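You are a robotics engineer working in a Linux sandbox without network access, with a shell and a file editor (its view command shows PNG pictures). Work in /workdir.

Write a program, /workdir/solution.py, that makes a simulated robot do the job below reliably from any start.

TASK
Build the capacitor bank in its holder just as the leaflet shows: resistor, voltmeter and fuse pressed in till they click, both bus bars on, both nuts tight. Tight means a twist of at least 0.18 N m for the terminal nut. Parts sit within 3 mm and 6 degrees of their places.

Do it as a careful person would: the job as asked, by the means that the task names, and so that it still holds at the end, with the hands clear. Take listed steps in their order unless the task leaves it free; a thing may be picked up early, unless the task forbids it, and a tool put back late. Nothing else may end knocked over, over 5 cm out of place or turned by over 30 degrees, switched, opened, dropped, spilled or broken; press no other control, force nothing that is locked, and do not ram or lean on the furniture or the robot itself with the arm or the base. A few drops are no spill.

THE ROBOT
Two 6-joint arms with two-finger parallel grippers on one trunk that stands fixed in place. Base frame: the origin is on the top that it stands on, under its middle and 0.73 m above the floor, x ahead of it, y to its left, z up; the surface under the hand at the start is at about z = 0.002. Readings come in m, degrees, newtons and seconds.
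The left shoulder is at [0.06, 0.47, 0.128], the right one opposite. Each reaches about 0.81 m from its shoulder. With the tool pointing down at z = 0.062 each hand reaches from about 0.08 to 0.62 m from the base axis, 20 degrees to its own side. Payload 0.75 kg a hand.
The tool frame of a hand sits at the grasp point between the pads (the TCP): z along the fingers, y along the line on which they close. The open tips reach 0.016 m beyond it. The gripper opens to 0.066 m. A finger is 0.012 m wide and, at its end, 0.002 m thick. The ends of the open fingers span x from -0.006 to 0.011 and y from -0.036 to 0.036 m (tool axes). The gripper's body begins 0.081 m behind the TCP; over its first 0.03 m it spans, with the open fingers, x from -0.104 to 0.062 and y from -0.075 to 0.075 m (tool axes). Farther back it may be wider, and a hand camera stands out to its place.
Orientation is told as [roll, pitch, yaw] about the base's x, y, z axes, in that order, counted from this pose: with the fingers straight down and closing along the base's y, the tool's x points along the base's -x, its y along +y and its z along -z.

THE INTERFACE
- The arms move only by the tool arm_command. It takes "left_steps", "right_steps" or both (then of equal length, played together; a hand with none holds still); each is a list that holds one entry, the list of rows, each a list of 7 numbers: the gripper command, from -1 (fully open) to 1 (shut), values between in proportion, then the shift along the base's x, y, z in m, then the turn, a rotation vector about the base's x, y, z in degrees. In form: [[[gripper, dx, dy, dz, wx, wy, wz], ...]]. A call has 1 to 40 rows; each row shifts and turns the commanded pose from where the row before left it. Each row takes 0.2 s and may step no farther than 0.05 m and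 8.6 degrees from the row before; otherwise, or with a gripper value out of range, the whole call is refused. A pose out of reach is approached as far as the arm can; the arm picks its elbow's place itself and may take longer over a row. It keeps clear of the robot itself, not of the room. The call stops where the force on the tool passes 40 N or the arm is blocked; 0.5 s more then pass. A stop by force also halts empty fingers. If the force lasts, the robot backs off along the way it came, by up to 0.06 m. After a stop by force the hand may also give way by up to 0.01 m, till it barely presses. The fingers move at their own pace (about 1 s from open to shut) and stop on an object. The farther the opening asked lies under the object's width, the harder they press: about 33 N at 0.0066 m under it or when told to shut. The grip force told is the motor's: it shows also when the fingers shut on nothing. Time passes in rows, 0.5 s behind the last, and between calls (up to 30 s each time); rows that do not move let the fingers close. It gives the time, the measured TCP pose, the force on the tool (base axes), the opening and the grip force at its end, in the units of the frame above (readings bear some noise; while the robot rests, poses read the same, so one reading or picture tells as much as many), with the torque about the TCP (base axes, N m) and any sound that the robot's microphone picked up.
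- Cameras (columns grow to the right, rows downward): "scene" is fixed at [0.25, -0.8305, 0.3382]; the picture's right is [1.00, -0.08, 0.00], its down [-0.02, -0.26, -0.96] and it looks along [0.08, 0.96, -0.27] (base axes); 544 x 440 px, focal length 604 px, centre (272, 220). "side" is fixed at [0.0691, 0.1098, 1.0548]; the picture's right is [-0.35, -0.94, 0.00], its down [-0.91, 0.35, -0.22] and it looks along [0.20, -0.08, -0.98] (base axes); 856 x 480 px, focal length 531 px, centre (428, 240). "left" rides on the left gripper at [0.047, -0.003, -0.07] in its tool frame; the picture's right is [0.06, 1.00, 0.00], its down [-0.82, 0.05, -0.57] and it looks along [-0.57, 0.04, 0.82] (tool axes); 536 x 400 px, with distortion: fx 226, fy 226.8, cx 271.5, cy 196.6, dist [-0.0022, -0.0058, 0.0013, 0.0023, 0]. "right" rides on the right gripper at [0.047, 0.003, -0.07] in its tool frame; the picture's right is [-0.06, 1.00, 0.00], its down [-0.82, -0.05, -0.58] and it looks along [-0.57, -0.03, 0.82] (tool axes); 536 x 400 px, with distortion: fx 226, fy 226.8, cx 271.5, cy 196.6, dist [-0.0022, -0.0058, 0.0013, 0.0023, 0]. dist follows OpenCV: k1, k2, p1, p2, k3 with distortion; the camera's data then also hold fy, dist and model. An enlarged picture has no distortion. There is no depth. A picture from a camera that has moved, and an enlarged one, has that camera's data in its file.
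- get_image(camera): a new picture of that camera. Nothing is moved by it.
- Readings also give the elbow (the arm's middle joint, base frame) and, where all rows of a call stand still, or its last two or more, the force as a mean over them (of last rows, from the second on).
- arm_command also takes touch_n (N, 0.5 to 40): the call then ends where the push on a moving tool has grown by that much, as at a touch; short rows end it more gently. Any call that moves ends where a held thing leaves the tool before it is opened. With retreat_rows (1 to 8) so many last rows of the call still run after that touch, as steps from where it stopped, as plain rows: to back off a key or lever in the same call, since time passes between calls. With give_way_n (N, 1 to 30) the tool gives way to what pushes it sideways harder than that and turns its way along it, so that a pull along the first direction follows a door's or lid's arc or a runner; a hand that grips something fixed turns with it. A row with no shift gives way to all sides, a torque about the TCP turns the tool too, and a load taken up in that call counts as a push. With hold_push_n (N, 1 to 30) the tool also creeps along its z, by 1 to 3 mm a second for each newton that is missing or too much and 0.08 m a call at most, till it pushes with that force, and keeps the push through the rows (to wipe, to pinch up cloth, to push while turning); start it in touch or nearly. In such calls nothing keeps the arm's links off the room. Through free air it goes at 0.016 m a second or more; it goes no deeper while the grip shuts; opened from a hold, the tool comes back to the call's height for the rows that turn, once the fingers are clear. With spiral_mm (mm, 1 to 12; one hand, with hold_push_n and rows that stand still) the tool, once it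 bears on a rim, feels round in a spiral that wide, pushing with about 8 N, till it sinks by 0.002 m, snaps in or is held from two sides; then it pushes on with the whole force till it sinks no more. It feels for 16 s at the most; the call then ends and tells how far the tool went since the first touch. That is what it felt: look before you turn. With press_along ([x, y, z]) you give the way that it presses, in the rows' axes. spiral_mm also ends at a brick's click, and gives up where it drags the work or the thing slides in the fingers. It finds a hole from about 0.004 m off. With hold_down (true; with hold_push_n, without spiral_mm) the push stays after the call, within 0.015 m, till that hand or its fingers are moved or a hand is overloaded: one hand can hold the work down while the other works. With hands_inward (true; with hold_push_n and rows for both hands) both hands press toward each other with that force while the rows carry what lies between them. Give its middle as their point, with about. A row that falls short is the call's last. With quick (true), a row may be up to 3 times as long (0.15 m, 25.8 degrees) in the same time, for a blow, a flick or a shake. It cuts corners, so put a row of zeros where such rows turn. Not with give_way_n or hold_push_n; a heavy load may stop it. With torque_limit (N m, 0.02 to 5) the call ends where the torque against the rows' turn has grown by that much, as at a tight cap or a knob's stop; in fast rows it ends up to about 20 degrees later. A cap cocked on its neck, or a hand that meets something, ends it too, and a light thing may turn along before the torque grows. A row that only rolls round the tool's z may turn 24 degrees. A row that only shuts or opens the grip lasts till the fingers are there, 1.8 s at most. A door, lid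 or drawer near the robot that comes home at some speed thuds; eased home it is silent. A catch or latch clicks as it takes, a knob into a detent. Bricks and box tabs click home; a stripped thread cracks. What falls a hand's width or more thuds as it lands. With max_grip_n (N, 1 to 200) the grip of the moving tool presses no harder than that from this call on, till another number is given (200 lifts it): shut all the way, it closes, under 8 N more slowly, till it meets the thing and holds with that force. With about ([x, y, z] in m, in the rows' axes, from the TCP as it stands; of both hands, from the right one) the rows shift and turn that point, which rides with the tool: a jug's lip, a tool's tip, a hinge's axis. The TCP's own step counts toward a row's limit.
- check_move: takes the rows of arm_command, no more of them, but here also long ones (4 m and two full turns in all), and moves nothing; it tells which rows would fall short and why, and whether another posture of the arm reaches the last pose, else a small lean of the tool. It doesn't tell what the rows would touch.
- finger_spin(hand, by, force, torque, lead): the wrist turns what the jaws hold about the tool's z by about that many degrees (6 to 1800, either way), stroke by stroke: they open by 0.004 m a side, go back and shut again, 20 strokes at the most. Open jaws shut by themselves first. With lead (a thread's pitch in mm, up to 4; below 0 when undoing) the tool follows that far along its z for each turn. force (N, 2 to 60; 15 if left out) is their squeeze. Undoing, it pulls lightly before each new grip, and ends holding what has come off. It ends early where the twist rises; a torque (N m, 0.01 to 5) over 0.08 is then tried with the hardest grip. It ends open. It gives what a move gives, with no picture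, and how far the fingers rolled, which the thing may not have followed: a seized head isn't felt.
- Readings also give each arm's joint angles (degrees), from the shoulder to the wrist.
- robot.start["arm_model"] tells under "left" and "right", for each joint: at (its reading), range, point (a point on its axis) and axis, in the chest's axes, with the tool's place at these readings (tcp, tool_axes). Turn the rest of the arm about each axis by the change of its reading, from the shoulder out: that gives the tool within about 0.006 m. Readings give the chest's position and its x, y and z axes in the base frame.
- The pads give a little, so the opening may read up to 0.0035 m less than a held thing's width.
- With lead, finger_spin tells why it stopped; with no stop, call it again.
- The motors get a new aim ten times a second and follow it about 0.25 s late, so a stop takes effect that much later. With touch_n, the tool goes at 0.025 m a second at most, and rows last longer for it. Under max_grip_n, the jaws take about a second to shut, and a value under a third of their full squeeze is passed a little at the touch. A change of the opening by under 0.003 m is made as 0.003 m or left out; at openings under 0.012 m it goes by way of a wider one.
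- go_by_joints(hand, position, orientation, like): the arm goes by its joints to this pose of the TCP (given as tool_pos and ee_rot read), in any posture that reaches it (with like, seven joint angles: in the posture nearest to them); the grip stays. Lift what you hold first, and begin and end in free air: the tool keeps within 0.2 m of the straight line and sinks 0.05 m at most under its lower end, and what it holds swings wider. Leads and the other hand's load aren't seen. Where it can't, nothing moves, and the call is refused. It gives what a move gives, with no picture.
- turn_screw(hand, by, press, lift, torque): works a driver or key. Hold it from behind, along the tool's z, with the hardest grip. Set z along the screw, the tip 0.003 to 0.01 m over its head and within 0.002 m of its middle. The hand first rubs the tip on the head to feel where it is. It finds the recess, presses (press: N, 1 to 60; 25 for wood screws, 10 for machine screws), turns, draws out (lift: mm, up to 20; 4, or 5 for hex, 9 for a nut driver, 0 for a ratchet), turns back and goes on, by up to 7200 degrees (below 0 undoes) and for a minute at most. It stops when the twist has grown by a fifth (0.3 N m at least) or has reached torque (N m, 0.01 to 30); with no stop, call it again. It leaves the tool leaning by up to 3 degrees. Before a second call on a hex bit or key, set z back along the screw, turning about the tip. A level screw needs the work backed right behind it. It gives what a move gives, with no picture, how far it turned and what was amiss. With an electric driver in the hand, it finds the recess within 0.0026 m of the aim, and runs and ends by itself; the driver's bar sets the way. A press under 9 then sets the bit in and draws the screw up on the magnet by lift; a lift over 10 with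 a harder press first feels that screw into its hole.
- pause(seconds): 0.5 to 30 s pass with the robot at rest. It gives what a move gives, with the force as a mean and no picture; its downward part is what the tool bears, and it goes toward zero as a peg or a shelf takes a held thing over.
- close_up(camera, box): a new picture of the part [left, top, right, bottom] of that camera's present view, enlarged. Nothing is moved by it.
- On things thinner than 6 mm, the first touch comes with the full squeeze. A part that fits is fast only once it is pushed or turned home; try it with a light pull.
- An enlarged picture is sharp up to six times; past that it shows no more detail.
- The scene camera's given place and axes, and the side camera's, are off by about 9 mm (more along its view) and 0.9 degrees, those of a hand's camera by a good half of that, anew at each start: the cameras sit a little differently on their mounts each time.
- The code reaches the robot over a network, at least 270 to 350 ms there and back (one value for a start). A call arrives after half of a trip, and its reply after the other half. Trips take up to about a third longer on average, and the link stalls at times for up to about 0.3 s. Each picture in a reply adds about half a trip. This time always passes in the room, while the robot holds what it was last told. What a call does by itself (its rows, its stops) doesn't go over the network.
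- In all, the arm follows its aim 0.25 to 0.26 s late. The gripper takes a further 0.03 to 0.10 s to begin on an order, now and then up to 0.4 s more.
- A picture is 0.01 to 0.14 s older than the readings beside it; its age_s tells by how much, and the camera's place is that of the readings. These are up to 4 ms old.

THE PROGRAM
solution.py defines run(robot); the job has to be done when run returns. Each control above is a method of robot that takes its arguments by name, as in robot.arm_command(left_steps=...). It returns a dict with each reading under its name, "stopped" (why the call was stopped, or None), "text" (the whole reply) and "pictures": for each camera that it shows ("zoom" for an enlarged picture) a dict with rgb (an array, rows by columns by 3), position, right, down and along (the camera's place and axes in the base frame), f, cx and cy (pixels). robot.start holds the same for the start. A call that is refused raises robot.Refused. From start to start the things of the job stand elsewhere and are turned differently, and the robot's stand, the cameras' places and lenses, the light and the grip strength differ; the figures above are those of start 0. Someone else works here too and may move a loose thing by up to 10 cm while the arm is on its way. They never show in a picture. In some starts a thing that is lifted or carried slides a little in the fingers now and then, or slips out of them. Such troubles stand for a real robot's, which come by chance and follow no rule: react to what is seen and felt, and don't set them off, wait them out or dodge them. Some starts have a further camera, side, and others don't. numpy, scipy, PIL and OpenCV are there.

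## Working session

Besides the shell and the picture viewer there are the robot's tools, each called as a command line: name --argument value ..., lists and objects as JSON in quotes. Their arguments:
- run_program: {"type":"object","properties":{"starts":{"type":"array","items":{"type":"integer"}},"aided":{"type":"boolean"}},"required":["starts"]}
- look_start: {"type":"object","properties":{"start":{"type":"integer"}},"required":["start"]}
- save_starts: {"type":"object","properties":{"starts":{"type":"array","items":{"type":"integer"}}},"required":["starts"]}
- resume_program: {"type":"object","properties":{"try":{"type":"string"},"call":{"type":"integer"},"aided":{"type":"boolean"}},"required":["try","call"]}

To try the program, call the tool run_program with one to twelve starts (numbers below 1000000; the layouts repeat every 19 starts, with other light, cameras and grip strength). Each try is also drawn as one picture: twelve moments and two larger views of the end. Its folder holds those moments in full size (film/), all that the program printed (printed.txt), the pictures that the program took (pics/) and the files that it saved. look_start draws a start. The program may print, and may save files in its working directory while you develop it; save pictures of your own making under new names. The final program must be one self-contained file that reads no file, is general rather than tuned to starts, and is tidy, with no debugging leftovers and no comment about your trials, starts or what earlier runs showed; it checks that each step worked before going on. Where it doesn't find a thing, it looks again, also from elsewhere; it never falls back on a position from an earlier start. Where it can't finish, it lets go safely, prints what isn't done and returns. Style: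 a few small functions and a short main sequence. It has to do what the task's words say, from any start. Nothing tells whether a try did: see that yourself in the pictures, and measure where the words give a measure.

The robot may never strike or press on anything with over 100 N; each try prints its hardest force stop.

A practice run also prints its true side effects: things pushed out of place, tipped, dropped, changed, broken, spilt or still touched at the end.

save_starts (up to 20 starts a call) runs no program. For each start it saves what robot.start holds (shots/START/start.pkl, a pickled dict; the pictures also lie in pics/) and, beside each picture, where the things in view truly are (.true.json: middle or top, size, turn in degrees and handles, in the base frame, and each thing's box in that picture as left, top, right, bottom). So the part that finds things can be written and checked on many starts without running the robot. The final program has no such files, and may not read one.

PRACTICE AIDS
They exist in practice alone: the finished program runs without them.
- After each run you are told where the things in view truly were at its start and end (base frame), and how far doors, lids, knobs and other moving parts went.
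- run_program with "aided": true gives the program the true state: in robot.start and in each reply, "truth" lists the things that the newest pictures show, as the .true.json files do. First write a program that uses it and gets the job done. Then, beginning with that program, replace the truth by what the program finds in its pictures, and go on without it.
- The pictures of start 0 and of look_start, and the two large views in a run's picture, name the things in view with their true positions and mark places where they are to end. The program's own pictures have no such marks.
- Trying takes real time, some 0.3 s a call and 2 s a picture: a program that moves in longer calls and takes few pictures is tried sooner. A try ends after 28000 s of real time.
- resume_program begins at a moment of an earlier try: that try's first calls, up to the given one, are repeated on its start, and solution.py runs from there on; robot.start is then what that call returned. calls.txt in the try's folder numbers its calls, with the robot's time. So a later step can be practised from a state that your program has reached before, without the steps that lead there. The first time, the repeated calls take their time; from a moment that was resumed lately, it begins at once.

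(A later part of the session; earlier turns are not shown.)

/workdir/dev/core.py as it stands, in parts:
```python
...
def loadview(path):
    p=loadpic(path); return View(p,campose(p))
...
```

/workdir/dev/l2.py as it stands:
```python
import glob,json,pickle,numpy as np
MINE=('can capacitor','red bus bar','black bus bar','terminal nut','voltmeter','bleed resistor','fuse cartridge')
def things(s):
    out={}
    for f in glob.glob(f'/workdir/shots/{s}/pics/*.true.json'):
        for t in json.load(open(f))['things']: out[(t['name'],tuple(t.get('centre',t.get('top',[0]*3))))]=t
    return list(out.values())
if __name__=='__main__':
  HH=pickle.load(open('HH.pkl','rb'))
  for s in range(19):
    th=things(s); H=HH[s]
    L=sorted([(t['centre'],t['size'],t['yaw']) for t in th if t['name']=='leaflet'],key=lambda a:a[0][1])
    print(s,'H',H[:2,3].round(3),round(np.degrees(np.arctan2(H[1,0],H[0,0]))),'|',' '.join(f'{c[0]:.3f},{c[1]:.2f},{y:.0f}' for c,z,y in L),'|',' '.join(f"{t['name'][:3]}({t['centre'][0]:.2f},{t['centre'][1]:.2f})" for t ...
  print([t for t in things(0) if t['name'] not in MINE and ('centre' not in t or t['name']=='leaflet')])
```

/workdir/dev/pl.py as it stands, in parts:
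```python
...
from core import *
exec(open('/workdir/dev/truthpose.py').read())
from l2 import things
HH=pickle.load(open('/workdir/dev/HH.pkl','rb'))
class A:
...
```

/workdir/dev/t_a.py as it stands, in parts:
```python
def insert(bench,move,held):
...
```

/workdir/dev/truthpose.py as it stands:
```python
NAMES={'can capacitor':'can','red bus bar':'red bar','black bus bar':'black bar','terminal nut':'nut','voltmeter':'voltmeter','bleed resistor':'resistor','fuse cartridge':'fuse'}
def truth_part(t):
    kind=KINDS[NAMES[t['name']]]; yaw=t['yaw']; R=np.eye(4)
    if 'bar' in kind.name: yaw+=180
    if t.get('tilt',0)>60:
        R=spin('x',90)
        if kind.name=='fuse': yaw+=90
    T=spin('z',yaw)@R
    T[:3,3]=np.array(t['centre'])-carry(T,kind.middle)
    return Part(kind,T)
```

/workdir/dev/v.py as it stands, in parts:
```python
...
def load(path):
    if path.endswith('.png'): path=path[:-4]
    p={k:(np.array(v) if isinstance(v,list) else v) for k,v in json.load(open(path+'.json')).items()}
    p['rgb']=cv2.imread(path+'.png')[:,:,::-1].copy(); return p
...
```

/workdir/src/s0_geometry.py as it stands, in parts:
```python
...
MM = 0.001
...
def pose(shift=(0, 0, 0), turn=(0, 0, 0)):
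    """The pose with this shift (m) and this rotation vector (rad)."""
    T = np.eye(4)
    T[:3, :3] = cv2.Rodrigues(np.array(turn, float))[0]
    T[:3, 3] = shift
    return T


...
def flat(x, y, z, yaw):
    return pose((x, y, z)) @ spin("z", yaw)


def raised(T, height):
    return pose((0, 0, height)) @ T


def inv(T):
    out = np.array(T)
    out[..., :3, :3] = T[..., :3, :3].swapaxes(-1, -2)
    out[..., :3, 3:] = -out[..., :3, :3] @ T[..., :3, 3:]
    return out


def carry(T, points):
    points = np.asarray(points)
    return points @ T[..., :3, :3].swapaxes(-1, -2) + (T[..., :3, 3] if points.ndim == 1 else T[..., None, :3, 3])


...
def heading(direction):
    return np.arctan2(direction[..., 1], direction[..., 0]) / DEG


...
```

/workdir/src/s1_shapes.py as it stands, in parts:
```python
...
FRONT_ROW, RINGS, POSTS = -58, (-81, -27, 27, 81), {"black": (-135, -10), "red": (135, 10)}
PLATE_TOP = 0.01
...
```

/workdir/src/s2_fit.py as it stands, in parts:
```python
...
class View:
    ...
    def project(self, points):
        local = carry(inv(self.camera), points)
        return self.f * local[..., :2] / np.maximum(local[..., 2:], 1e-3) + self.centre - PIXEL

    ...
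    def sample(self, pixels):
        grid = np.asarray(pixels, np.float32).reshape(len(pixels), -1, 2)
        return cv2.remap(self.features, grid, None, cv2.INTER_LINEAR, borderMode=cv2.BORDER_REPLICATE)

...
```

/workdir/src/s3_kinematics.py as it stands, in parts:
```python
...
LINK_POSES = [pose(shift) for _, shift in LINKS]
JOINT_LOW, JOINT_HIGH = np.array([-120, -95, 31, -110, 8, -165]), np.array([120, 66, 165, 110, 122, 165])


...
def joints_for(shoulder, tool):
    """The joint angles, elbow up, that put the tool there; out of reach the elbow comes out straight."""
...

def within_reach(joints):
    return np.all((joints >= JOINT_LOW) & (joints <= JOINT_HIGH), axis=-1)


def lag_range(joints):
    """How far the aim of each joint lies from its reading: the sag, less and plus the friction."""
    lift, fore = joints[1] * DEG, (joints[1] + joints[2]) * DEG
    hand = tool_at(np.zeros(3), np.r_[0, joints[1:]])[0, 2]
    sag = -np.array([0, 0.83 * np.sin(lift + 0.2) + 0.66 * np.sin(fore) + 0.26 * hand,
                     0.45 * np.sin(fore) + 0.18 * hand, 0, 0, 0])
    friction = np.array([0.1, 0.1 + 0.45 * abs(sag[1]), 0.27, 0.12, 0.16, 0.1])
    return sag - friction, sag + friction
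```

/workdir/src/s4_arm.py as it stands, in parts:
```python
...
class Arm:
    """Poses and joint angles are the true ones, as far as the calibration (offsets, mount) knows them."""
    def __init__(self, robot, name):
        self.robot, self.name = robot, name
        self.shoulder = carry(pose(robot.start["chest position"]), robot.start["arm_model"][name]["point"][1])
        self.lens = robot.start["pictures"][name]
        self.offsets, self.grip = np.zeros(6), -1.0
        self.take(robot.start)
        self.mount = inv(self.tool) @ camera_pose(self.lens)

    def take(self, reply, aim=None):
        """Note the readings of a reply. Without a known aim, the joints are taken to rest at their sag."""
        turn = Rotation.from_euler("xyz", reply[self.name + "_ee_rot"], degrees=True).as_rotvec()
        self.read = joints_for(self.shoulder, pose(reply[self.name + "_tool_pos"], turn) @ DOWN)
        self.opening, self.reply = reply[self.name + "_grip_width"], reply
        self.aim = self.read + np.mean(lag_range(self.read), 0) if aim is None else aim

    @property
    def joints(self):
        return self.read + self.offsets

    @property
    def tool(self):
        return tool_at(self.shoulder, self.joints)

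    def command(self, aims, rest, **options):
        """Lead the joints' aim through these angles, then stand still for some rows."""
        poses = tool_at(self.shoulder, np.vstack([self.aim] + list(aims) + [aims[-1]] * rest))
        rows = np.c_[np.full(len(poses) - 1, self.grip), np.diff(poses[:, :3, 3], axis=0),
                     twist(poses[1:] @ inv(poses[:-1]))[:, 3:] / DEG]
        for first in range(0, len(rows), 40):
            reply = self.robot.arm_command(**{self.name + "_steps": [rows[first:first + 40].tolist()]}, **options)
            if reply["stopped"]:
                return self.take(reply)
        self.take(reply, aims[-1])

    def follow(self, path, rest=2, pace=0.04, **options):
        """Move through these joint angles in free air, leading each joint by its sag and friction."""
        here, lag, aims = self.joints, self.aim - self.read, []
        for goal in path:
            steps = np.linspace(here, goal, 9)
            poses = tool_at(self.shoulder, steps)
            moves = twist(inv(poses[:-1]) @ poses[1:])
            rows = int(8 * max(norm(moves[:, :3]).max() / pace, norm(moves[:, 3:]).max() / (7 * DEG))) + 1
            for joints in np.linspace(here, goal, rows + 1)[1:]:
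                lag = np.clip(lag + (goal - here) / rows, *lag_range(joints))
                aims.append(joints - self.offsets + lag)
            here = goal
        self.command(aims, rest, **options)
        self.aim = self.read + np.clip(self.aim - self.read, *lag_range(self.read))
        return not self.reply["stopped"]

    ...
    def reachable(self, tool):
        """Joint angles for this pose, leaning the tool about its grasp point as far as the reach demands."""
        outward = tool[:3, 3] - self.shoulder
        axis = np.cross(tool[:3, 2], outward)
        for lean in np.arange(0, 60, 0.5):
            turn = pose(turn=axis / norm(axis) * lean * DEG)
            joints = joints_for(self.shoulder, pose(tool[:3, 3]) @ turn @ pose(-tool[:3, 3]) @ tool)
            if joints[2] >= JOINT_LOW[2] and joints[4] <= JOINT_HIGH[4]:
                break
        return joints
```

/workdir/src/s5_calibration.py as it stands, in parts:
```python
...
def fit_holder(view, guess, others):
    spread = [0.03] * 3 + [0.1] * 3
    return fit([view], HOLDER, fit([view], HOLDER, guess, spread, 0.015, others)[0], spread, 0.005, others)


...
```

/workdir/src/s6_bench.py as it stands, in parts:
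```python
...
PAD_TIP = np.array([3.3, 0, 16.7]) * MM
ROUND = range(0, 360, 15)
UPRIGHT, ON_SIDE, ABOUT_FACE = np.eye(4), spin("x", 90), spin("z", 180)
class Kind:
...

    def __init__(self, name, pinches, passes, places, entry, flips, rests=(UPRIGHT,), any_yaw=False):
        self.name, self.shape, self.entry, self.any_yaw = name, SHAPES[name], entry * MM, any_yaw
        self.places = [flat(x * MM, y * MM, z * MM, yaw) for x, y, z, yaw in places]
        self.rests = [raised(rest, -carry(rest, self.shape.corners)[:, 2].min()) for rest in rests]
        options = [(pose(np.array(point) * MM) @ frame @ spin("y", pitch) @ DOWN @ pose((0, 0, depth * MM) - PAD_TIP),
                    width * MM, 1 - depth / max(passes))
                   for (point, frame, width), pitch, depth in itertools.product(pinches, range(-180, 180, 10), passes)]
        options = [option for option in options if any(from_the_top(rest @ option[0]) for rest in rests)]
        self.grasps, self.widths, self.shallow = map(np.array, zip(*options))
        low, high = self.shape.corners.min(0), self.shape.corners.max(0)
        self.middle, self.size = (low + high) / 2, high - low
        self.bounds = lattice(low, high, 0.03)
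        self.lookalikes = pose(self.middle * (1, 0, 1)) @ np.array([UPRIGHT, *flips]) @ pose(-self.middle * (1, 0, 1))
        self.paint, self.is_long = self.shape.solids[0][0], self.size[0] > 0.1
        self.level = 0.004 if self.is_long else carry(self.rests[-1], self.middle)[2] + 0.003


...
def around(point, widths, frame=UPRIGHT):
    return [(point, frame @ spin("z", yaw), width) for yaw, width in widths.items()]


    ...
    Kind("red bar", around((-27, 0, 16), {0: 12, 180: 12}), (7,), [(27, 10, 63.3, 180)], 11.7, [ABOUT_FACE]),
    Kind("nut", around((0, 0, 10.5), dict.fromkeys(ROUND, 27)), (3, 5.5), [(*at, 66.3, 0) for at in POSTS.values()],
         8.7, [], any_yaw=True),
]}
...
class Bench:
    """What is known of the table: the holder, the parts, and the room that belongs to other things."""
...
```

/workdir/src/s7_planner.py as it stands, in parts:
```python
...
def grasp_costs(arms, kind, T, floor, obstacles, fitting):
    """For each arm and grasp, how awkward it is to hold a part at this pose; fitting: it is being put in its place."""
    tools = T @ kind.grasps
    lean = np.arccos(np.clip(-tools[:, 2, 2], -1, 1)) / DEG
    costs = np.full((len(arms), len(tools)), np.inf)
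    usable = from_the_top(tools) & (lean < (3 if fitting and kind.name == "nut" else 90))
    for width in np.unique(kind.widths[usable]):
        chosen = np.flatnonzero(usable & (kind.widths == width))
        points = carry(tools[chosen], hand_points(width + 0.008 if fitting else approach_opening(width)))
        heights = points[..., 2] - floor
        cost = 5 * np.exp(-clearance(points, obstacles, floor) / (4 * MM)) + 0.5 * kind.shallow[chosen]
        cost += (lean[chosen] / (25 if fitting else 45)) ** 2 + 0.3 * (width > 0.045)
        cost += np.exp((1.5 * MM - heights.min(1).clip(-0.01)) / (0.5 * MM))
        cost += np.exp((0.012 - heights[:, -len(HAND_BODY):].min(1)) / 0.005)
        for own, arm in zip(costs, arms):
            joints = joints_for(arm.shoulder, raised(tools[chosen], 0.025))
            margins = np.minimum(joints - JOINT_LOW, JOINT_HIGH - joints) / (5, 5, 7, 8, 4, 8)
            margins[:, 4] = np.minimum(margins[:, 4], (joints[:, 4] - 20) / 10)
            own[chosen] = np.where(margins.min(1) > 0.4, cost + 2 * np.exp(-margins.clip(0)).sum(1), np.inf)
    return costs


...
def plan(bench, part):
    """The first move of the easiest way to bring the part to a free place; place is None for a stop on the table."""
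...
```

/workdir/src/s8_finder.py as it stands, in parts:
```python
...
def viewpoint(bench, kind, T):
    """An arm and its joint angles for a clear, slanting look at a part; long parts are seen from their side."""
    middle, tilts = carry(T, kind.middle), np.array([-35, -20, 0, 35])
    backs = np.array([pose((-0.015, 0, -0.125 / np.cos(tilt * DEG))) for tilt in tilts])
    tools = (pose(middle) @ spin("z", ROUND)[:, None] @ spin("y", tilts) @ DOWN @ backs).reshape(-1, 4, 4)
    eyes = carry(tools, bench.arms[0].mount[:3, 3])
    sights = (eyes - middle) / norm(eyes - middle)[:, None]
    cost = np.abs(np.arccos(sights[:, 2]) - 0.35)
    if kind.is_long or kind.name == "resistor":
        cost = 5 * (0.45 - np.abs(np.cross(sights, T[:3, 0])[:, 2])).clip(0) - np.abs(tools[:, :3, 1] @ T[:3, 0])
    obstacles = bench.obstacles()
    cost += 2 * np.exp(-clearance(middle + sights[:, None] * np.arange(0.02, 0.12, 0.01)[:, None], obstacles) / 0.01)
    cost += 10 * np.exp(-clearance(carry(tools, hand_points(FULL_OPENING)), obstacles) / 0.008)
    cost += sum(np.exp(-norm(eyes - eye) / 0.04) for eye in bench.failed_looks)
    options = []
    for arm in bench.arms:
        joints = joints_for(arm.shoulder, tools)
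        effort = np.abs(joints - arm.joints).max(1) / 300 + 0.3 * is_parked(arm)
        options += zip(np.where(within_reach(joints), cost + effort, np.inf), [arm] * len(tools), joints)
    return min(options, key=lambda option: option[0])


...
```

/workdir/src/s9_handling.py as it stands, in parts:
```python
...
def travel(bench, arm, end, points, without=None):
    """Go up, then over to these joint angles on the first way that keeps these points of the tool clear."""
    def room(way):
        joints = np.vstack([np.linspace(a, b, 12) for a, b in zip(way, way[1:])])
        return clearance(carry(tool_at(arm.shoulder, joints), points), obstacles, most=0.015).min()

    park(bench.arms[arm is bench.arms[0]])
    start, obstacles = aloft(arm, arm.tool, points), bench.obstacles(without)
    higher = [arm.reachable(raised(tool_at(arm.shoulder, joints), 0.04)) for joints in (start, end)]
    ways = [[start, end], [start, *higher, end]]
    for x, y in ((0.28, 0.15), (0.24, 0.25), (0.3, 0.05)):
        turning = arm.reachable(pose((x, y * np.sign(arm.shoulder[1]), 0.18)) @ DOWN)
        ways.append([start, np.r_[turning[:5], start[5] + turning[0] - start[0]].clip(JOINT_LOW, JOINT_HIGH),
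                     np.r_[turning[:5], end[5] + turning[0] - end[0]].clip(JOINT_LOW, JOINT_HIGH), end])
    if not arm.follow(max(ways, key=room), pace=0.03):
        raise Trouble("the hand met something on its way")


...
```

```bash
cd /workdir; cat > dev/ed.py <<'E'
def sub(f,a,b,n=1):
    f='/workdir/'+f; s=open(f).read(); assert a in s,(f,a); open(f,'w').write(s.replace(a,b) if n==0 else s.replace(a,b,n))
def between(f,a,b,new):
    f='/workdir/'+f; s=open(f).read(); i=s.index(a); j=s.index(b,i) if b else len(s); open(f,'w').write(s[:i]+new+s[j:])
E
python3 - <<'E'
import sys; sys.path.insert(0,'/workdir/dev')
from ed import *
f='src/s3_kinematics.py'
sub(f,'''JOINT_LOW, JOINT_HIGH = np.array([-120, -95, 31, -110, 8, -165]), np.array([120, 66, 165, 110, 122, 165])
''','''WAIST_RANGES = {"left": (-75, 100), "right": (-100, 75)}
OTHER_RANGES = [(-95, 66), (31, 146), (-110, 110), (8, 122), (-165, 165)]
''')
between(f,'def within_reach','def lag_range','')
f='src/s4_arm.py'
sub(f,'''        self.offsets, self.grip = np.zeros(6), -1.0
''','''        self.offsets, self.grip, self.clicks = np.zeros(6), -1.0, 0
''')
sub(f,'''        self.aim = self.read + np.mean(lag_range(self.read), 0) if aim is None else aim
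''','''        self.aim = self.read + np.mean(lag_range(self.read), 0) if aim is None else aim
        self.clicks += "snap" in reply["text"]

    @property
    def limits(self):
        return np.array([WAIST_RANGES[self.name]] + OTHER_RANGES).T + self.offsets

    def margins(self, joints):
        return np.minimum(joints - self.limits[0], self.limits[1] - joints)
''')
sub(f,'''            if reply["stopped"]:
                return self.take(reply)
''','''            if reply["stopped"] or "out of reach" in reply["text"]:
                return self.take(reply)
''')
sub(f,'''        for goal in path:
''','''        for goal in np.clip(path, *self.limits):
''')
sub(f,'''            if joints[2] >= JOINT_LOW[2] and joints[4] <= JOINT_HIGH[4]:
                break
        return joints''','''            if joints[2] >= self.limits[0, 2] and joints[4] <= self.limits[1, 4]:
                break
        return joints.clip(*self.limits)''')
f='src/s7_planner.py'
sub(f,'''            joints = joints_for(arm.shoulder, raised(tools[chosen], 0.025))
            margins = np.minimum(joints - JOINT_LOW, JOINT_HIGH - joints) / (5, 5, 7, 8, 4, 8)
''','''            joints = joints_for(arm.shoulder, raised(tools[chosen], 0.025))
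            margins = arm.margins(joints) / (2.5, 5, 7, 8, 4, 8)
''')
sub('src/s8_finder.py','np.where(within_reach(joints), cost','np.where(arm.margins(joints).min(1) > 0, cost')
f='src/s9_handling.py'
sub(f,'.clip(JOINT_LOW, JOINT_HIGH)','.clip(*arm.limits)',0)
f='src/s6_bench.py'
sub(f,'''rests=(UPRIGHT,), any_yaw=False):''','''rests=(UPRIGHT,), any_yaw=False, pad=PAD_TIP):''')
sub(f,'''pose((0, 0, depth * MM) - PAD_TIP)''','''pose((0, 0, depth * MM) - pad)''')
sub(f,'''around((0, 0, 10.5), dict.fromkeys(ROUND, 27)), (3, 5.5), [(*at, 66.3, 0) for at in POSTS.values()],
         8.7, [], any_yaw=True),''','''around((0, 0, 11.5), dict.fromkeys(ROUND, 27.5)), (6,), [(*at, 66.3, 0) for at in POSTS.values()],
         8.7, [], any_yaw=True, pad=PAD_TIP * (0, 1, 1)),''')
E
cat dev/pl.py; grep -n "JOINT_\|within_reach" src/*.py; python3 -c "
import pickle;print(pickle.load(open('/workdir/shots/0/start.pkl','rb'))['text'][:300])"
```

```text
import os,time
os.environ['SRC']='s[0-9]_*.py'
import core
from core import *
exec(open('/workdir/dev/truthpose.py').read())
from l2 import things
HH=pickle.load(open('/workdir/dev/HH.pkl','rb'))
class A:
    def __init__(s,n,y): s.name=n; s.shoulder=np.array([.06,y,.128])
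arms=[A('L',.47),A('R',-.47)]
def bench_of(s):
    H=HH[s]; b=Bench(flat(H[0,3],H[1,3],PLATE_TOP,heading(H[:,0])))
    b.parts=[truth_part(t) for t in things(s) if t['name'] in NAMES]
    return b
def lean(T): return round(np.degrees(np.arccos(min(1,-T[2,2])))*(1 if T[2,0]<0 else -1))
if __name__=='__main__':
  for s in map(int,sys.argv[1:]):
    b=bench_of(s); out=[]; t0=time.time(); n=0
    for name,kind in KINDS.items():
        for _ in kind.places:
            ps=[p for p in b.parts if p.kind is kind and p.place is None]
            if not ps: out.append(name+' MISSING'); continue
            m=min((plan(b,arms,p) for p in ps),key=lambda m:m.cost); n+=len(ps); p=m.part; txt=f'{name[:3]} {m.cost:.1f}:'
            for k in range(5):
                if not np.isfinite(m.cost): break
                c=clearance(carry(p.pose@m.grasp,hand_points(approach_opening(m.width))),b.obstacles(p),p.bottom)
                txt+=f' {m.arm.name}{lean(p.pose@m.grasp)}>{lean(m.goal@m.grasp)}'+(f'(c{c*1000:.0f})' if c<.008 else '')
                p.pose,p.place=m.goal,m.place
                if m.place is not None: break
                m=plan(b,arms,p); n+=1
            out.append(txt)
    print(s,f'{(time.time()-t0)/n:.1f}s',' | '.join(out),flush=True)
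t: 0.0
left_tool_pos: [0.3463, 0.0657, 0.2463]
left_ee_rot: [0.8, 0.5, -0.3]
left_contact_force: [-1.1, 1.4, -1.1]
left_moment: [-0.05, -0.03, 0.01]
left_grip_width: 0.066
left_finger_force: 0.1
left_joint angles: [54.7, 34.0, 0.0, 36.0, 0.0, 111.0, 54.4]
left_elbow: [0.185, 0.293, 0.343]
right_tool
```

```bash
cd /workdir; python3 - <<'E'
import sys; sys.path.insert(0,'/workdir/dev')
from ed import *
f='dev/pl.py'
between(f,'class A:','def bench_of','''def A(n,y):
    a=Arm.__new__(Arm); a.name=n; a.shoulder=np.array([.06,y,.128]); a.offsets=np.zeros(6); return a
arms=[A('left',.47),A('right',-.47)]
''')
sub(f,'Bench(flat','Bench(arms,flat'); sub(f,'plan(b,arms,p)','plan(b,p)',0); sub(f,'{m.arm.name}','{m.arm.name[0].upper()}')
E
cd dev; export OMP_NUM_THREADS=1; python3 pl.py 0 1 2 3 4 5 6 7 8 9 > /tmp/a.txt & python3 pl.py 10 11 12 13 14 15 16 17 18 > /tmp/b.txt; wait; cat /tmp/a.txt /tmp/b.txt
```

```text
0 1.9s res 15.5: L30>30 L-40>50(c8) L0>0 | vol 2.1: R0>0 | fus 12.0: R20>20 R50>-40 | can 1.6: L0>0 | can 1.9: L10>10 | can 2.8: L20>20 | can 3.9: L0>0 R10>10 | bla 7.1: R20>20 L-10>-10 | red 1.8: R0>0 | nut 1.7: R0>0 | nut inf:
1 2.0s res 13.1: L-20>-20 L-40>50 R20>20 | vol 2.4: R0>0 | fus 13.3: L-20>-20(c5) L50>-40 | can 1.6: L0>0 | can 1.9: R-10>-10 | can 3.6: L10>10 | can 4.5: L20>20 R-10>-10 | bla 2.4: L0>0 | red inf: | nut 1.7: R0>0 | nut inf:
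2 2.4s res 10.9: L10>10 R-40>50 L0>0 | vol 1.9: R0>0 | fus 8.0: R-40>50 R0>0 | can 1.6: L0>0 | can 2.0: L0>0 | can 2.3: L10>10 | can 4.4: L-30>-30 R0>0 | bla 1.8: L0>0 | red 2.7: R0>0 | nut 1.8: R0>0 | nut inf:
3 2.4s res 10.8: L10>10 L-40>50 L0>0 | vol 1.9: R0>0 | fus 11.0: R10>10 R50>-40 R-10>-10 | can 1.7: L0>0 | can 1.8: R10>10 | can 2.1: L10>10 | can 5.3: L-30>-30 R-10>-10 | bla 3.2: L0>0 | red 1.8: R0>0 | nut 2.8: R0>0 | nut inf:
4 2.2s res 10.8: R10>10 L-40>50 L10>10 | vol 2.4: R0>0 | fus 11.4: R10>10 R50>-40 R-10>-10 | can 1.6: R0>0 | can 3.0: L20>20 | can 4.1: R-30>-30 | can 4.4: L-20>-20 R-10>-10 | bla 7.8: R-20>-20 R-10>-10 | red 2.3: R0>0 | nut 1.7: R0>0 | nut inf:
5 2.3s res 14.5: L20>20 L-40>50(c6) L-10>-10 | vol 2.0: R0>0 | fus 9.9: L-30>60 L-10>-10 | can 1.6: L0>0 | can 1.6: L0>0 | can 1.8: R0>0 | can 1.9: L0>0 | bla 4.1: L-10>-10 | red 3.9: R-10>-10 | nut 1.7: R0>0 | nut inf:
6 2.2s res 10.9: R-10>-10 L-40>50 L0>0 | vol 1.8: R0>0 | fus 12.4: R-10>-10(c4) R50>-40 R-10>-10 | can 1.7: L0>0 | can 2.4: L-10>-10 | can 3.7: L-20>-20 | can 4.1: L-20>-20 R-10>-10 | bla 6.9: L-30>-30 L0>0 | red 7.0: R-20>-20 R-10>-10 | nut 1.9: R0>0 | nut inf:
7 2.1s res 11.4: R-10>-10 L-40>50 L0>0 | vol 2.6: R10>10 | fus 19.4: L30>30(c2) R-30>60 L-10>-10 | can 1.6: L0>0 | can 1.6: L0>0 | can 1.8: L0>0 | can 2.8: L-10>-10 | bla 4.0: L-10>-10 | red 6.2: R-10>-10 R-10>-10 | nut 1.7: R0>0 | nut inf:
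8 2.2s res 8.6: L50>-40(c7) L0>0 | vol 3.4: R10>10 | fus 8.7: R-40>50 R0>0 | can 1.6: L0>0 | can 1.6: L0>0 | can 1.9: L0>0 | can 3.6: L10>10 R10>10 | bla 5.2: L10>10 | red inf: | nut 1.7: R0>0 | nut 3.7: R10>10 L0>0
9 2.3s res 11.3: R10>10 L-40>50 R10>10 | vol 2.4: R0>0 | fus 16.9: R30>30 L-30>60 R-10>-10 | can 1.6: L0>0 | can 1.9: L10>10 | can 3.0: L-20>-20 | can 4.3: L-20>-20 R-10>-10 | bla 1.9: L0>0 | red 17.3: R-10>-10(c-4) | nut 2.4: R0>0 | nut inf:
10 2.1s res 17.2: R30>30 L-40>50 L-30>-30 | vol 2.6: R10>10 | fus 14.5: R20>20 R50>-40(c6) | can 1.6: L0>0 | can 1.6: L0>0 | can 2.3: L-10>-10 | can 8.9: L-30>-30 | bla 5.5: L-20>-20 L0>0 | red 4.1: L10>10(c8) | nut 1.7: R0>0 | nut 1.7: L0>0
11 2.1s res 10.9: R50>-40(c7) L10>10 | vol 1.8: R0>0 | fus 11.0: R0>0 R50>-40 | can 1.6: L0>0 | can 1.9: L10>10 | can 3.3: L-20>-20 | can 4.6: L-30>-30 R0>0 | bla 2.3: L0>0 | red 12.6: L-40>-40 R-30>-30 R-10>-10 | nut 2.6: R0>0 | nut inf:
12 2.1s res 12.9: R-30>60 L10>10 | vol 2.2: L0>0 | fus 8.6: R-40>50 L-10>-10 | can 1.6: L0>0 | can 1.6: L0>0 | can 1.7: L0>0 | can 3.3: L10>10 | bla 4.3: L-10>-10 | red 3.7: R-10>-10 | nut 1.7: R0>0 | nut 1.9: L0>0
13 1.9s res 11.0: L-40>50(c6) L-20>-20 | vol 6.3: R-30>-30 R10>10 | fus 9.4: R-30>60 R-10>-10 | can 1.6: L0>0 | can 1.6: L0>0 | can 1.8: L0>0 | can 2.9: L10>10 | bla 2.5: L0>0 | red 4.5: R10>10(c6) | nut 1.7: R0>0 | nut inf:
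14 2.4s res 14.0: L10>10 R50>-40 L10>10 | vol 4.1: R-10>-10 | fus 20.7: R-30>-30 L30>30 R-30>60 L-10>-10 | can 1.6: L0>0 | can 1.7: L0>0 | can 1.8: L0>0 | can 6.4: L-30>-30 L20>20 | bla 2.0: L0>0 | red 3.7: R10>10 | nut 1.7: R0>0 | nut inf:
15 1.9s res 9.2: R50>-40 R10>10 | vol 2.8: L10>10 | fus 9.3: L-30>60 R-10>-10 | can 1.6: R0>0 | can 1.8: L10>10 | can 2.9: L-10>-10 | can 7.0: L-10>-10(c4) R-10>-10 | bla 6.7: L-10>-10 L10>10 | red 3.3: R0>0 | nut 1.7: R0>0 | nut inf:
16 2.1s res 12.2: L-20>-20 L-40>50 L-20>-20 | vol 5.7: L10>10(c3) | fus 10.5: R50>-40(c4) R-10>-10 | can 1.6: L0>0 | can 1.9: L-10>-10 | can 2.9: L-10>-10 | can 4.7: L-30>-30 R10>10 | bla 1.9: L0>0 | red inf: | nut 1.7: R0>0 | nut inf:
17 2.2s res 11.0: L-10>-10 R-40>50 L10>10 | vol 2.9: R-10>-10 | fus 13.7: R10>10(c4) R-40>50 L-10>-10 | can 1.6: L0>0 | can 1.6: L0>0 | can 1.7: L0>0 | can 2.6: L10>10 | bla 1.9: L0>0 | red 3.8: R-10>-10 | nut 1.8: R0>0 | nut inf:
18 1.8s res 12.3: R-30>-30 L-40>50 L0>0 | vol 1.9: R0>0 | fus 9.0: R50>-40 | can 1.7: L0>0 | can 2.2: L-10>-10 | can 4.0: L-20>-20 | can 7.0: L-40>-40 R-20>-20 | bla 3.4: L10>10 | red 2.7: R0>0 | nut 1.7: R0>0 | nut inf:
```

```bash
cd /workdir; cat dev/l2.py; cat > dev/q1.py <<'E'
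from pl import *
np.set_printoptions(precision=0,suppress=True)
on=[];off=[]
for s in range(19):
    H=HH[s]
    for t in things(s):
        if t['name'] in NAMES and 'bar' not in t['name']:
            p=carry(inv(H),np.array(t['centre']))*1000
            if abs(p[0])<250 and -200<p[1]<-90: (on if t['foot_top_z'][0]>.0012 else off).append((round(p[1]),t['name'][:3],t['tilt']))
        if s in(1,8,16,9) and 'bar' in t['name']: print(s,t['name'],t['centre'],t['yaw'])
print(sorted(on)[:14]); print(sorted(off)[-14:])
E
cd dev; OMP_NUM_THREADS=1 python3 q1.py
```

```text
import glob,json,pickle,numpy as np
MINE=('can capacitor','red bus bar','black bus bar','terminal nut','voltmeter','bleed resistor','fuse cartridge')
def things(s):
    out={}
    for f in glob.glob(f'/workdir/shots/{s}/pics/*.true.json'):
        for t in json.load(open(f))['things']: out[(t['name'],tuple(t.get('centre',t.get('top',[0]*3))))]=t
    return list(out.values())
if __name__=='__main__':
  HH=pickle.load(open('HH.pkl','rb'))
  for s in range(19):
    th=things(s); H=HH[s]
    L=sorted([(t['centre'],t['size'],t['yaw']) for t in th if t['name']=='leaflet'],key=lambda a:a[0][1])
    print(s,'H',H[:2,3].round(3),round(np.degrees(np.arctan2(H[1,0],H[0,0]))),'|',' '.join(f'{c[0]:.3f},{c[1]:.2f},{y:.0f}' for c,z,y in L),'|',' '.join(f"{t['name'][:3]}({t['centre'][0]:.2f},{t['centre'][1]:.2f})" for t in th if t['name'] in MINE and t['centre'][0]>0.485))
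  print([t for t in things(0) if t['name'] not in MINE and ('centre' not in t or t['name']=='leaflet')])
1 red bus bar [0.079, -0.194, 0.014] 95.0
1 black bus bar [0.207, 0.191, 0.016] 74.0
8 red bus bar [0.155, -0.025, 0.014] -91.0
8 black bus bar [0.128, 0.243, 0.014] -95.0
9 red bus bar [0.491, -0.311, 0.016] -3.0
9 black bus bar [0.289, 0.182, 0.016] 69.0
16 red bus bar [0.098, -0.1, 0.014] 104.0
16 black bus bar [0.251, 0.212, 0.016] 66.0
[(-173, 'ble', 90), (-159, 'ble', 90), (-157, 'ter', 0), (-144, 'can', 0), (-144, 'vol', 0), (-139, 'can', 0), (-138, 'ble', 90), (-132, 'can', 0), (-125, 'ter', 0), (-125, 'vol', 0), (-119, 'fus', 90), (-119, 'fus', 90), (-116, 'can', 0), (-108, 'can', 0)]
[(-194, 'can', 3), (-190, 'ter', 0), (-188, 'ter', 0), (-184, 'can', 0), (-172, 'can', 4), (-172, 'vol', 4), (-170, 'ble', 86)]
```

```bash
cd /workdir; cat > dev/q1.py <<'E'
from pl import *
ims=[]
for s in range(19):
    H=HH[s]
    fs=glob.glob(f'/workdir/shots/{s}/pics/*side.png')+glob.glob(f'/workdir/shots/{s+19}/pics/*side.png')
    if not fs: print(s,'no side'); continue
    v=loadview(fs[0])
    T,sh,_=fit_holder(v,flat(H[0,3],H[1,3],PLATE_TOP,heading(H[:,0])),[])
    if sh>.4: v.camera=H@inv(T)@v.camera
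    xs=np.arange(.15,.28,.001); out=[]
    for y in (-.15,-.08,0,.08,.15):
        P=np.stack(np.broadcast_arrays(xs[:,None],y+np.arange(-.03,.031,.005)[None],0.001),-1)
        c=np.median(v.sample(v.project(P))[...,1],1); d=c[:-4]-c[4:]
        out.append(round(xs[d.argmax()+2]*1000) if d.max()>.04 else 0)
    print(s,f'{sh:.2f}',(H[:2,3]*1000).round(),round(heading(H[:,0]),1),out)
E
cd dev; OMP_NUM_THREADS=1 python3 q1.py
```

```text
0 0.89 [367. -30.] -90.0 [228, 224, 201, 201, 201]
1 1.00 [383. -36.] -89.7 [218, 207, 217, 216, 216]
2 0.98 [375.  11.] -90.1 [209, 209, 210, 210, 210]
3 0.97 [374. -50.] -89.9 [207, 207, 207, 207, 207]
4 0.99 [ 371. -132.] -90.5 [202, 203, 204, 205, 205]
5 0.97 [355.  26.] -89.9 [188, 189, 189, 189, 190]
6 0.23 [380. -51.] -90.0 [201, 201, 200, 200, 200]
7 0.82 [372.  63.] -90.2 [207, 208, 208, 208, 208]
8 0.77 [374.  40.] -90.6 [159, 207, 163, 210, 210]
9 0.56 [369. -24.] -89.3 [207, 206, 206, 205, 205]
10 0.94 [368.  63.] -89.6 [197, 262, 258, 255, 198]
11 1.00 [366. -36.] -89.6 [243, 200, 200, 200, 200]
12 0.98 [369.  60.] -89.9 [226, 215, 203, 203, 203]
13 0.75 [367.  55.] -90.6 [264, 257, 248, 200, 200]
14 0.72 [367.  66.] -90.1 [212, 225, 237, 202, 160]
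15 0.20 [385. -64.] -90.8 [202, 202, 202, 202, 221]
16 0.77 [383.  63.] -90.2 [216, 216, 217, 217, 218]
17 0.73 [373.  66.] -90.0 [209, 278, 260, 209, 209]
18 0.88 [383. -48.] -90.4 [210, 210, 210, 210, 210]
```

```bash
cd /workdir; ls; wc -l src/*.py dev/*.py; cat src/s0_geometry.py src/s1_shapes.py
```

```text
bak
dev
pics
runs
shots
solution.py
src
start0
survey.py
    68 src/s0_geometry.py
   119 src/s1_shapes.py
   154 src/s2_fit.py
    43 src/s3_kinematics.py
   149 src/s4_arm.py
   126 src/s5_calibration.py
   162 src/s6_bench.py
    66 src/s7_planner.py
   178 src/s8_finder.py
   118 src/s9_handling.py
     4 dev/build.py
    45 dev/calib.py
    39 dev/coarse.py
    46 dev/core.py
    23 dev/data.py
    35 dev/dims.py
    21 dev/dims2.py
     4 dev/ed.py
    20 dev/f1.py
    16 dev/f2.py
    29 dev/fing.py
     8 dev/fits.py
    17 dev/fr.py
    81 dev/harness.py
    36 dev/hcal.py
     9 dev/hcal2.py
    30 dev/hold.py
    10 dev/kin0.py
    37 dev/kin1.py
     8 dev/kin2.py
    24 dev/kinlib.py
    14 dev/l2.py
    29 dev/lay.py
    22 dev/m1.py
    10 dev/m2.py
     4 dev/p1.py
     9 dev/p10.py
     5 dev/p11.py
    12 dev/p12.py
    21 dev/p13.py
    20 dev/p14.py
    11 dev/p15.py
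     4 dev/p16.py
    22 dev/p2.py
    20 dev/p3.py
    38 dev/p4.py
    23 dev/p5.py
    20 dev/p6.py
    10 dev/p7.py
    35 dev/p8.py
     7 dev/p9.py
    50 dev/parts.py
    32 dev/pl.py
    15 dev/q1.py
    11 dev/q2.py
    17 dev/sheet.py
    14 dev/sv.py
    53 dev/t_a.py
    12 dev/t_b.py
    23 dev/t_c.py
    20 dev/t_ctl.py
    10 dev/t_hand.py
    18 dev/t_noise.py
    23 dev/t_survey.py
    10 dev/truthpose.py
    13 dev/v.py
    11 dev/x.py
  2393 total
import collections
import itertools

import cv2
import numpy as np
from scipy.optimize import least_squares
from scipy.spatial import ConvexHull
from scipy.spatial.transform import Rotation

MM = 0.001
DEG = np.pi / 180


# ---------------------------------------------------------------- poses (4 x 4 matrices, or stacks of them)

def pose(shift=(0, 0, 0), turn=(0, 0, 0)):
    """The pose with this shift (m) and this rotation vector (rad)."""
    T = np.eye(4)
    T[:3, :3] = cv2.Rodrigues(np.array(turn, float))[0]
    T[:3, 3] = shift
    return T


def spin(axis, degrees):
    """The turn about the axis "x", "y" or "z"."""
    angle = np.asarray(degrees) * DEG
    i, j = {"x": (1, 2), "y": (2, 0), "z": (0, 1)}[axis]
    T = np.tile(np.eye(4), angle.shape + (1, 1))
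    T[..., i, i] = T[..., j, j] = np.cos(angle)
    T[..., j, i], T[..., i, j] = np.sin(angle), -np.sin(angle)
    return T


def flat(x, y, z, yaw):
    return pose((x, y, z)) @ spin("z", yaw)


def raised(T, height):
    return pose((0, 0, height)) @ T


def inv(T):
    out = np.array(T)
    out[..., :3, :3] = T[..., :3, :3].swapaxes(-1, -2)
    out[..., :3, 3:] = -out[..., :3, :3] @ T[..., :3, 3:]
    return out


def carry(T, points):
    points = np.asarray(points)
    return points @ T[..., :3, :3].swapaxes(-1, -2) + (T[..., :3, 3] if points.ndim == 1 else T[..., None, :3, 3])


def twist(T):
    """Shift and rotation vector of a pose, as six numbers."""
    return np.concatenate([T[..., :3, 3], Rotation.from_matrix(T[..., :3, :3]).as_rotvec()], -1)


def heading(direction):
    return np.arctan2(direction[..., 1], direction[..., 0]) / DEG


def wrapped(degrees):
    return (degrees + 180) % 360 - 180


def norm(v):
    return np.linalg.norm(v, axis=-1)


# ---------------------------------------------------------------- shapes: painted convex solids

PAINTS = {
    "plate": (200, 200, 198), "rim": (235, 235, 233), "wall": (140, 140, 138), "black": (50, 50, 54),
    "red": (200, 55, 52), "brass": (205, 165, 60), "blue": (35, 60, 165), "green": (60, 160, 90),
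    "yellow": (205, 180, 45), "orange": (205, 100, 45), "copper": (200, 125, 65), "white": (220, 220, 222),
    "lid": (65, 65, 68), "key": (165, 170, 180), "glass": (85, 80, 75), "hole": (50, 35, 20),
    "finger": (45, 43, 42), "any": (175, 185, 180),
}
SHEENS = {"brass": (255, 255, 250), "copper": (120, 50, 25), "blue": (130, 160, 210)}


def box(x, y, z, bevel=0):
    """Corners of a box with these ranges and bevelled edges."""
    corners = np.array(list(itertools.product(x, y, z)), float)
    inward = np.sign(corners.mean(0) - corners) * bevel
    return np.vstack([corners + inward * (1 - keep) for keep in np.eye(3)])


def lathe(profile, at=(0, 0), angles=np.arange(0, 360, 10)):
    """Corners of an upright round solid with this profile of (radius, height)."""
    return np.array([(at[0] + r * np.cos(a), at[1] + r * np.sin(a), z) for r, z in profile for a in angles * DEG])


def disc(radius, z, at=(0, 0)):
    return lathe([(radius, z - 0.05), (radius, z)], at)


class Shape:
    """Solids, given as (paint, corners in mm), with points along their edges. "any" only hides things."""

    def __init__(self, solids, spacing=1.5):
        self.solids, edges = [], []
        for paint, corners in solids:
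            corners = np.unique(corners.round(6), axis=0) * MM
            hull = ConvexHull(corners)
            normals = hull.equations[:, :3]
            self.solids.append((paint, corners[hull.vertices], np.unique(hull.equations.round(7), axis=0)))
            for i, k in itertools.product(range(len(normals)), range(3)):
                j = hull.neighbors[i, k]
                if paint != "any" and i < j and normals[i] @ normals[j] < 0.9999:
                    a, b = corners[np.delete(hull.simplices[i], k)]
                    count = int(norm(b - a) / (spacing * MM) + 0.7)
                    for t in (np.arange(count) + 0.5) / max(count, 1):
                        edges.append(np.r_[a + t * (b - a), (b - a) / norm(b - a), normals[i], normals[j],
                                           len(self.solids) - 1])
        self.edges = np.array(edges).reshape(-1, 13)
        self.corners = np.vstack([corners for _, corners, _ in self.solids])
        self.blocks = [((c.max(0) + c.min(0)) / 2, np.ptp(c, axis=0) / 2, len(c) > 30) for _, c, _ in self.solids
                       if np.ptp(c[:, 2]) > 1.5 * MM]


def socket(x, length, width):
    """The four walls of a socket in the holder's front row."""
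    ranges = [((x - length, x + length), sorted((FRONT_ROW + s * width, FRONT_ROW + s * (width - 3.2))))
              for s in (-1, 1)]
    ranges += [(sorted((x + s * length, x + s * (length - 3.2))), (FRONT_ROW - width, FRONT_ROW + width))
               for s in (-1, 1)]
    return [("black", box(xs, ys, (0, 6.7))) for xs, ys in ranges]


def holder_shape():
    solids = [("plate", box((-155, 155), (-82, 38.1), (-5, 0), 1))] + socket(-85, 28.6, 11.1) + socket(0, 27.6, 16.6)
    solids += [("black", lathe([(12.8, 0), (12.8, 11.8)], (85, FRONT_ROW))), ("any", disc(11, 11.9, (85, FRONT_ROW)))]
    for x in RINGS:
        solids += [("wall", lathe([(24.7, 0), (24.7, 14)], (x, 0))), ("rim", disc(24.7, 14.05, (x, 0))),
                   ("wall", disc(21.6, 14.1, (x, 0))), ("any", box((x - 6, x + 6), (-25, -20), (0, 14.2)))]
    for paint, at in POSTS.items():
        solids += [(paint, lathe([(10.5, 0), (8.8, 63.3)], at)),
                   ("brass", lathe([(3.2, 63.3), (3.2, 73.5), (2.2, 75)], at))]
    return Shape(solids, 2)


def can_shape():
    solids = [("blue", lathe([(18.65, 0), (20, 1.5), (20, 60)])), ("lid", disc(18, 60.15)),
              ("key", box((-3.7, 3.7), (-26, -19), (0, 14.6))), ("any", box((-7.5, 7.5), (-20.3, -18), (14.6, 58)))]
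    for paint, at in (("white", (0, -10)), ("red", (0, 10))):
        solids += [(paint, lathe([(7.05, 60), (7.05, 61.25)], at)), ("any", lathe([(5, 60), (5, 63), (2.6, 70.5)], at))]
    return Shape(solids)


def bar_shape(paint):
    solids = [(paint, box((-119, 119), (-7.5, 7.5), (0, 3))), (paint, box((-41, -13), (-6, 6), (3, 27), 1))]
    for x in range(-108, 109, 54):
        solids += [("copper", disc(6.5, 3.1, (x, 0))), ("any", disc(4, 3.2, (x, 0)))]
    return Shape(solids)


def finger_shape(opening, halo=0):
    """Both fingers in the tool's frame; with a halo (mm) they only hide what is behind them."""
    solids = []
    for side in (-1, 1):
        tip = box((-1.6 - halo, 8.2 + halo), (-halo / 2, 1.9 + halo), (16.7 + halo,) * 2)
        root = box((-19.3 - halo, 18.6 + halo), (4.8 - halo, 23.7 + halo), (-34.3, -34.3))
        for paint, corners in (("any" if halo else "finger", np.vstack([tip, root])),
                               ("any", np.vstack([root, box((-32, 32), (0, 32), (-62, -45))]))):
            solids.append((paint, (corners + (0, opening / 2, 0)) * (1, side, 1)))
    return Shape(solids)


FRONT_ROW, RINGS, POSTS = -58, (-81, -27, 27, 81), {"black": (-135, -10), "red": (135, 10)}
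PLATE_TOP = 0.01
LETTERING = ((-18.5, -11.5), (-9, -3), (1.2, 12.2), (14.6, 18.3))
HOLDER = holder_shape()
SHAPES = {
    "resistor": Shape([("green", box((-25, 25), (-7.6, 7.6), (0, 22), 1.15))]
                      + [("any", box(word, (-2.2, 2.2), (22, 22.05))) for word in LETTERING], 1),
    "voltmeter": Shape([("yellow", box((-24, 24), (-13.05, 13.05), (0, 24.15), 1.2)),
                        ("glass", box((-18.5, 18.5), (-2.7, 9.65), (24, 24.6)))], 1),
    "fuse": Shape([("orange", lathe([(9, 12.5), (9, 30.5), (7.5, 32)])),
                   ("brass", lathe([(7.5, 0), (8.7, 1.2), (8.7, 12.5)]))], 1),
    "can": can_shape(),
    "black bar": bar_shape("black"),
    "red bar": bar_shape("red"),
    "nut": Shape([("brass", lathe([(12.9, 5), (13.85, 6.2), (13.85, 16.6), (12.9, 18)])), ("hole", disc(3.2, 18.05)),
                  ("brass", lathe([(8.1, 0), (8.7, 0.6), (8.7, 5)])), ("hole", disc(3.2, 0))], 1),
}
```

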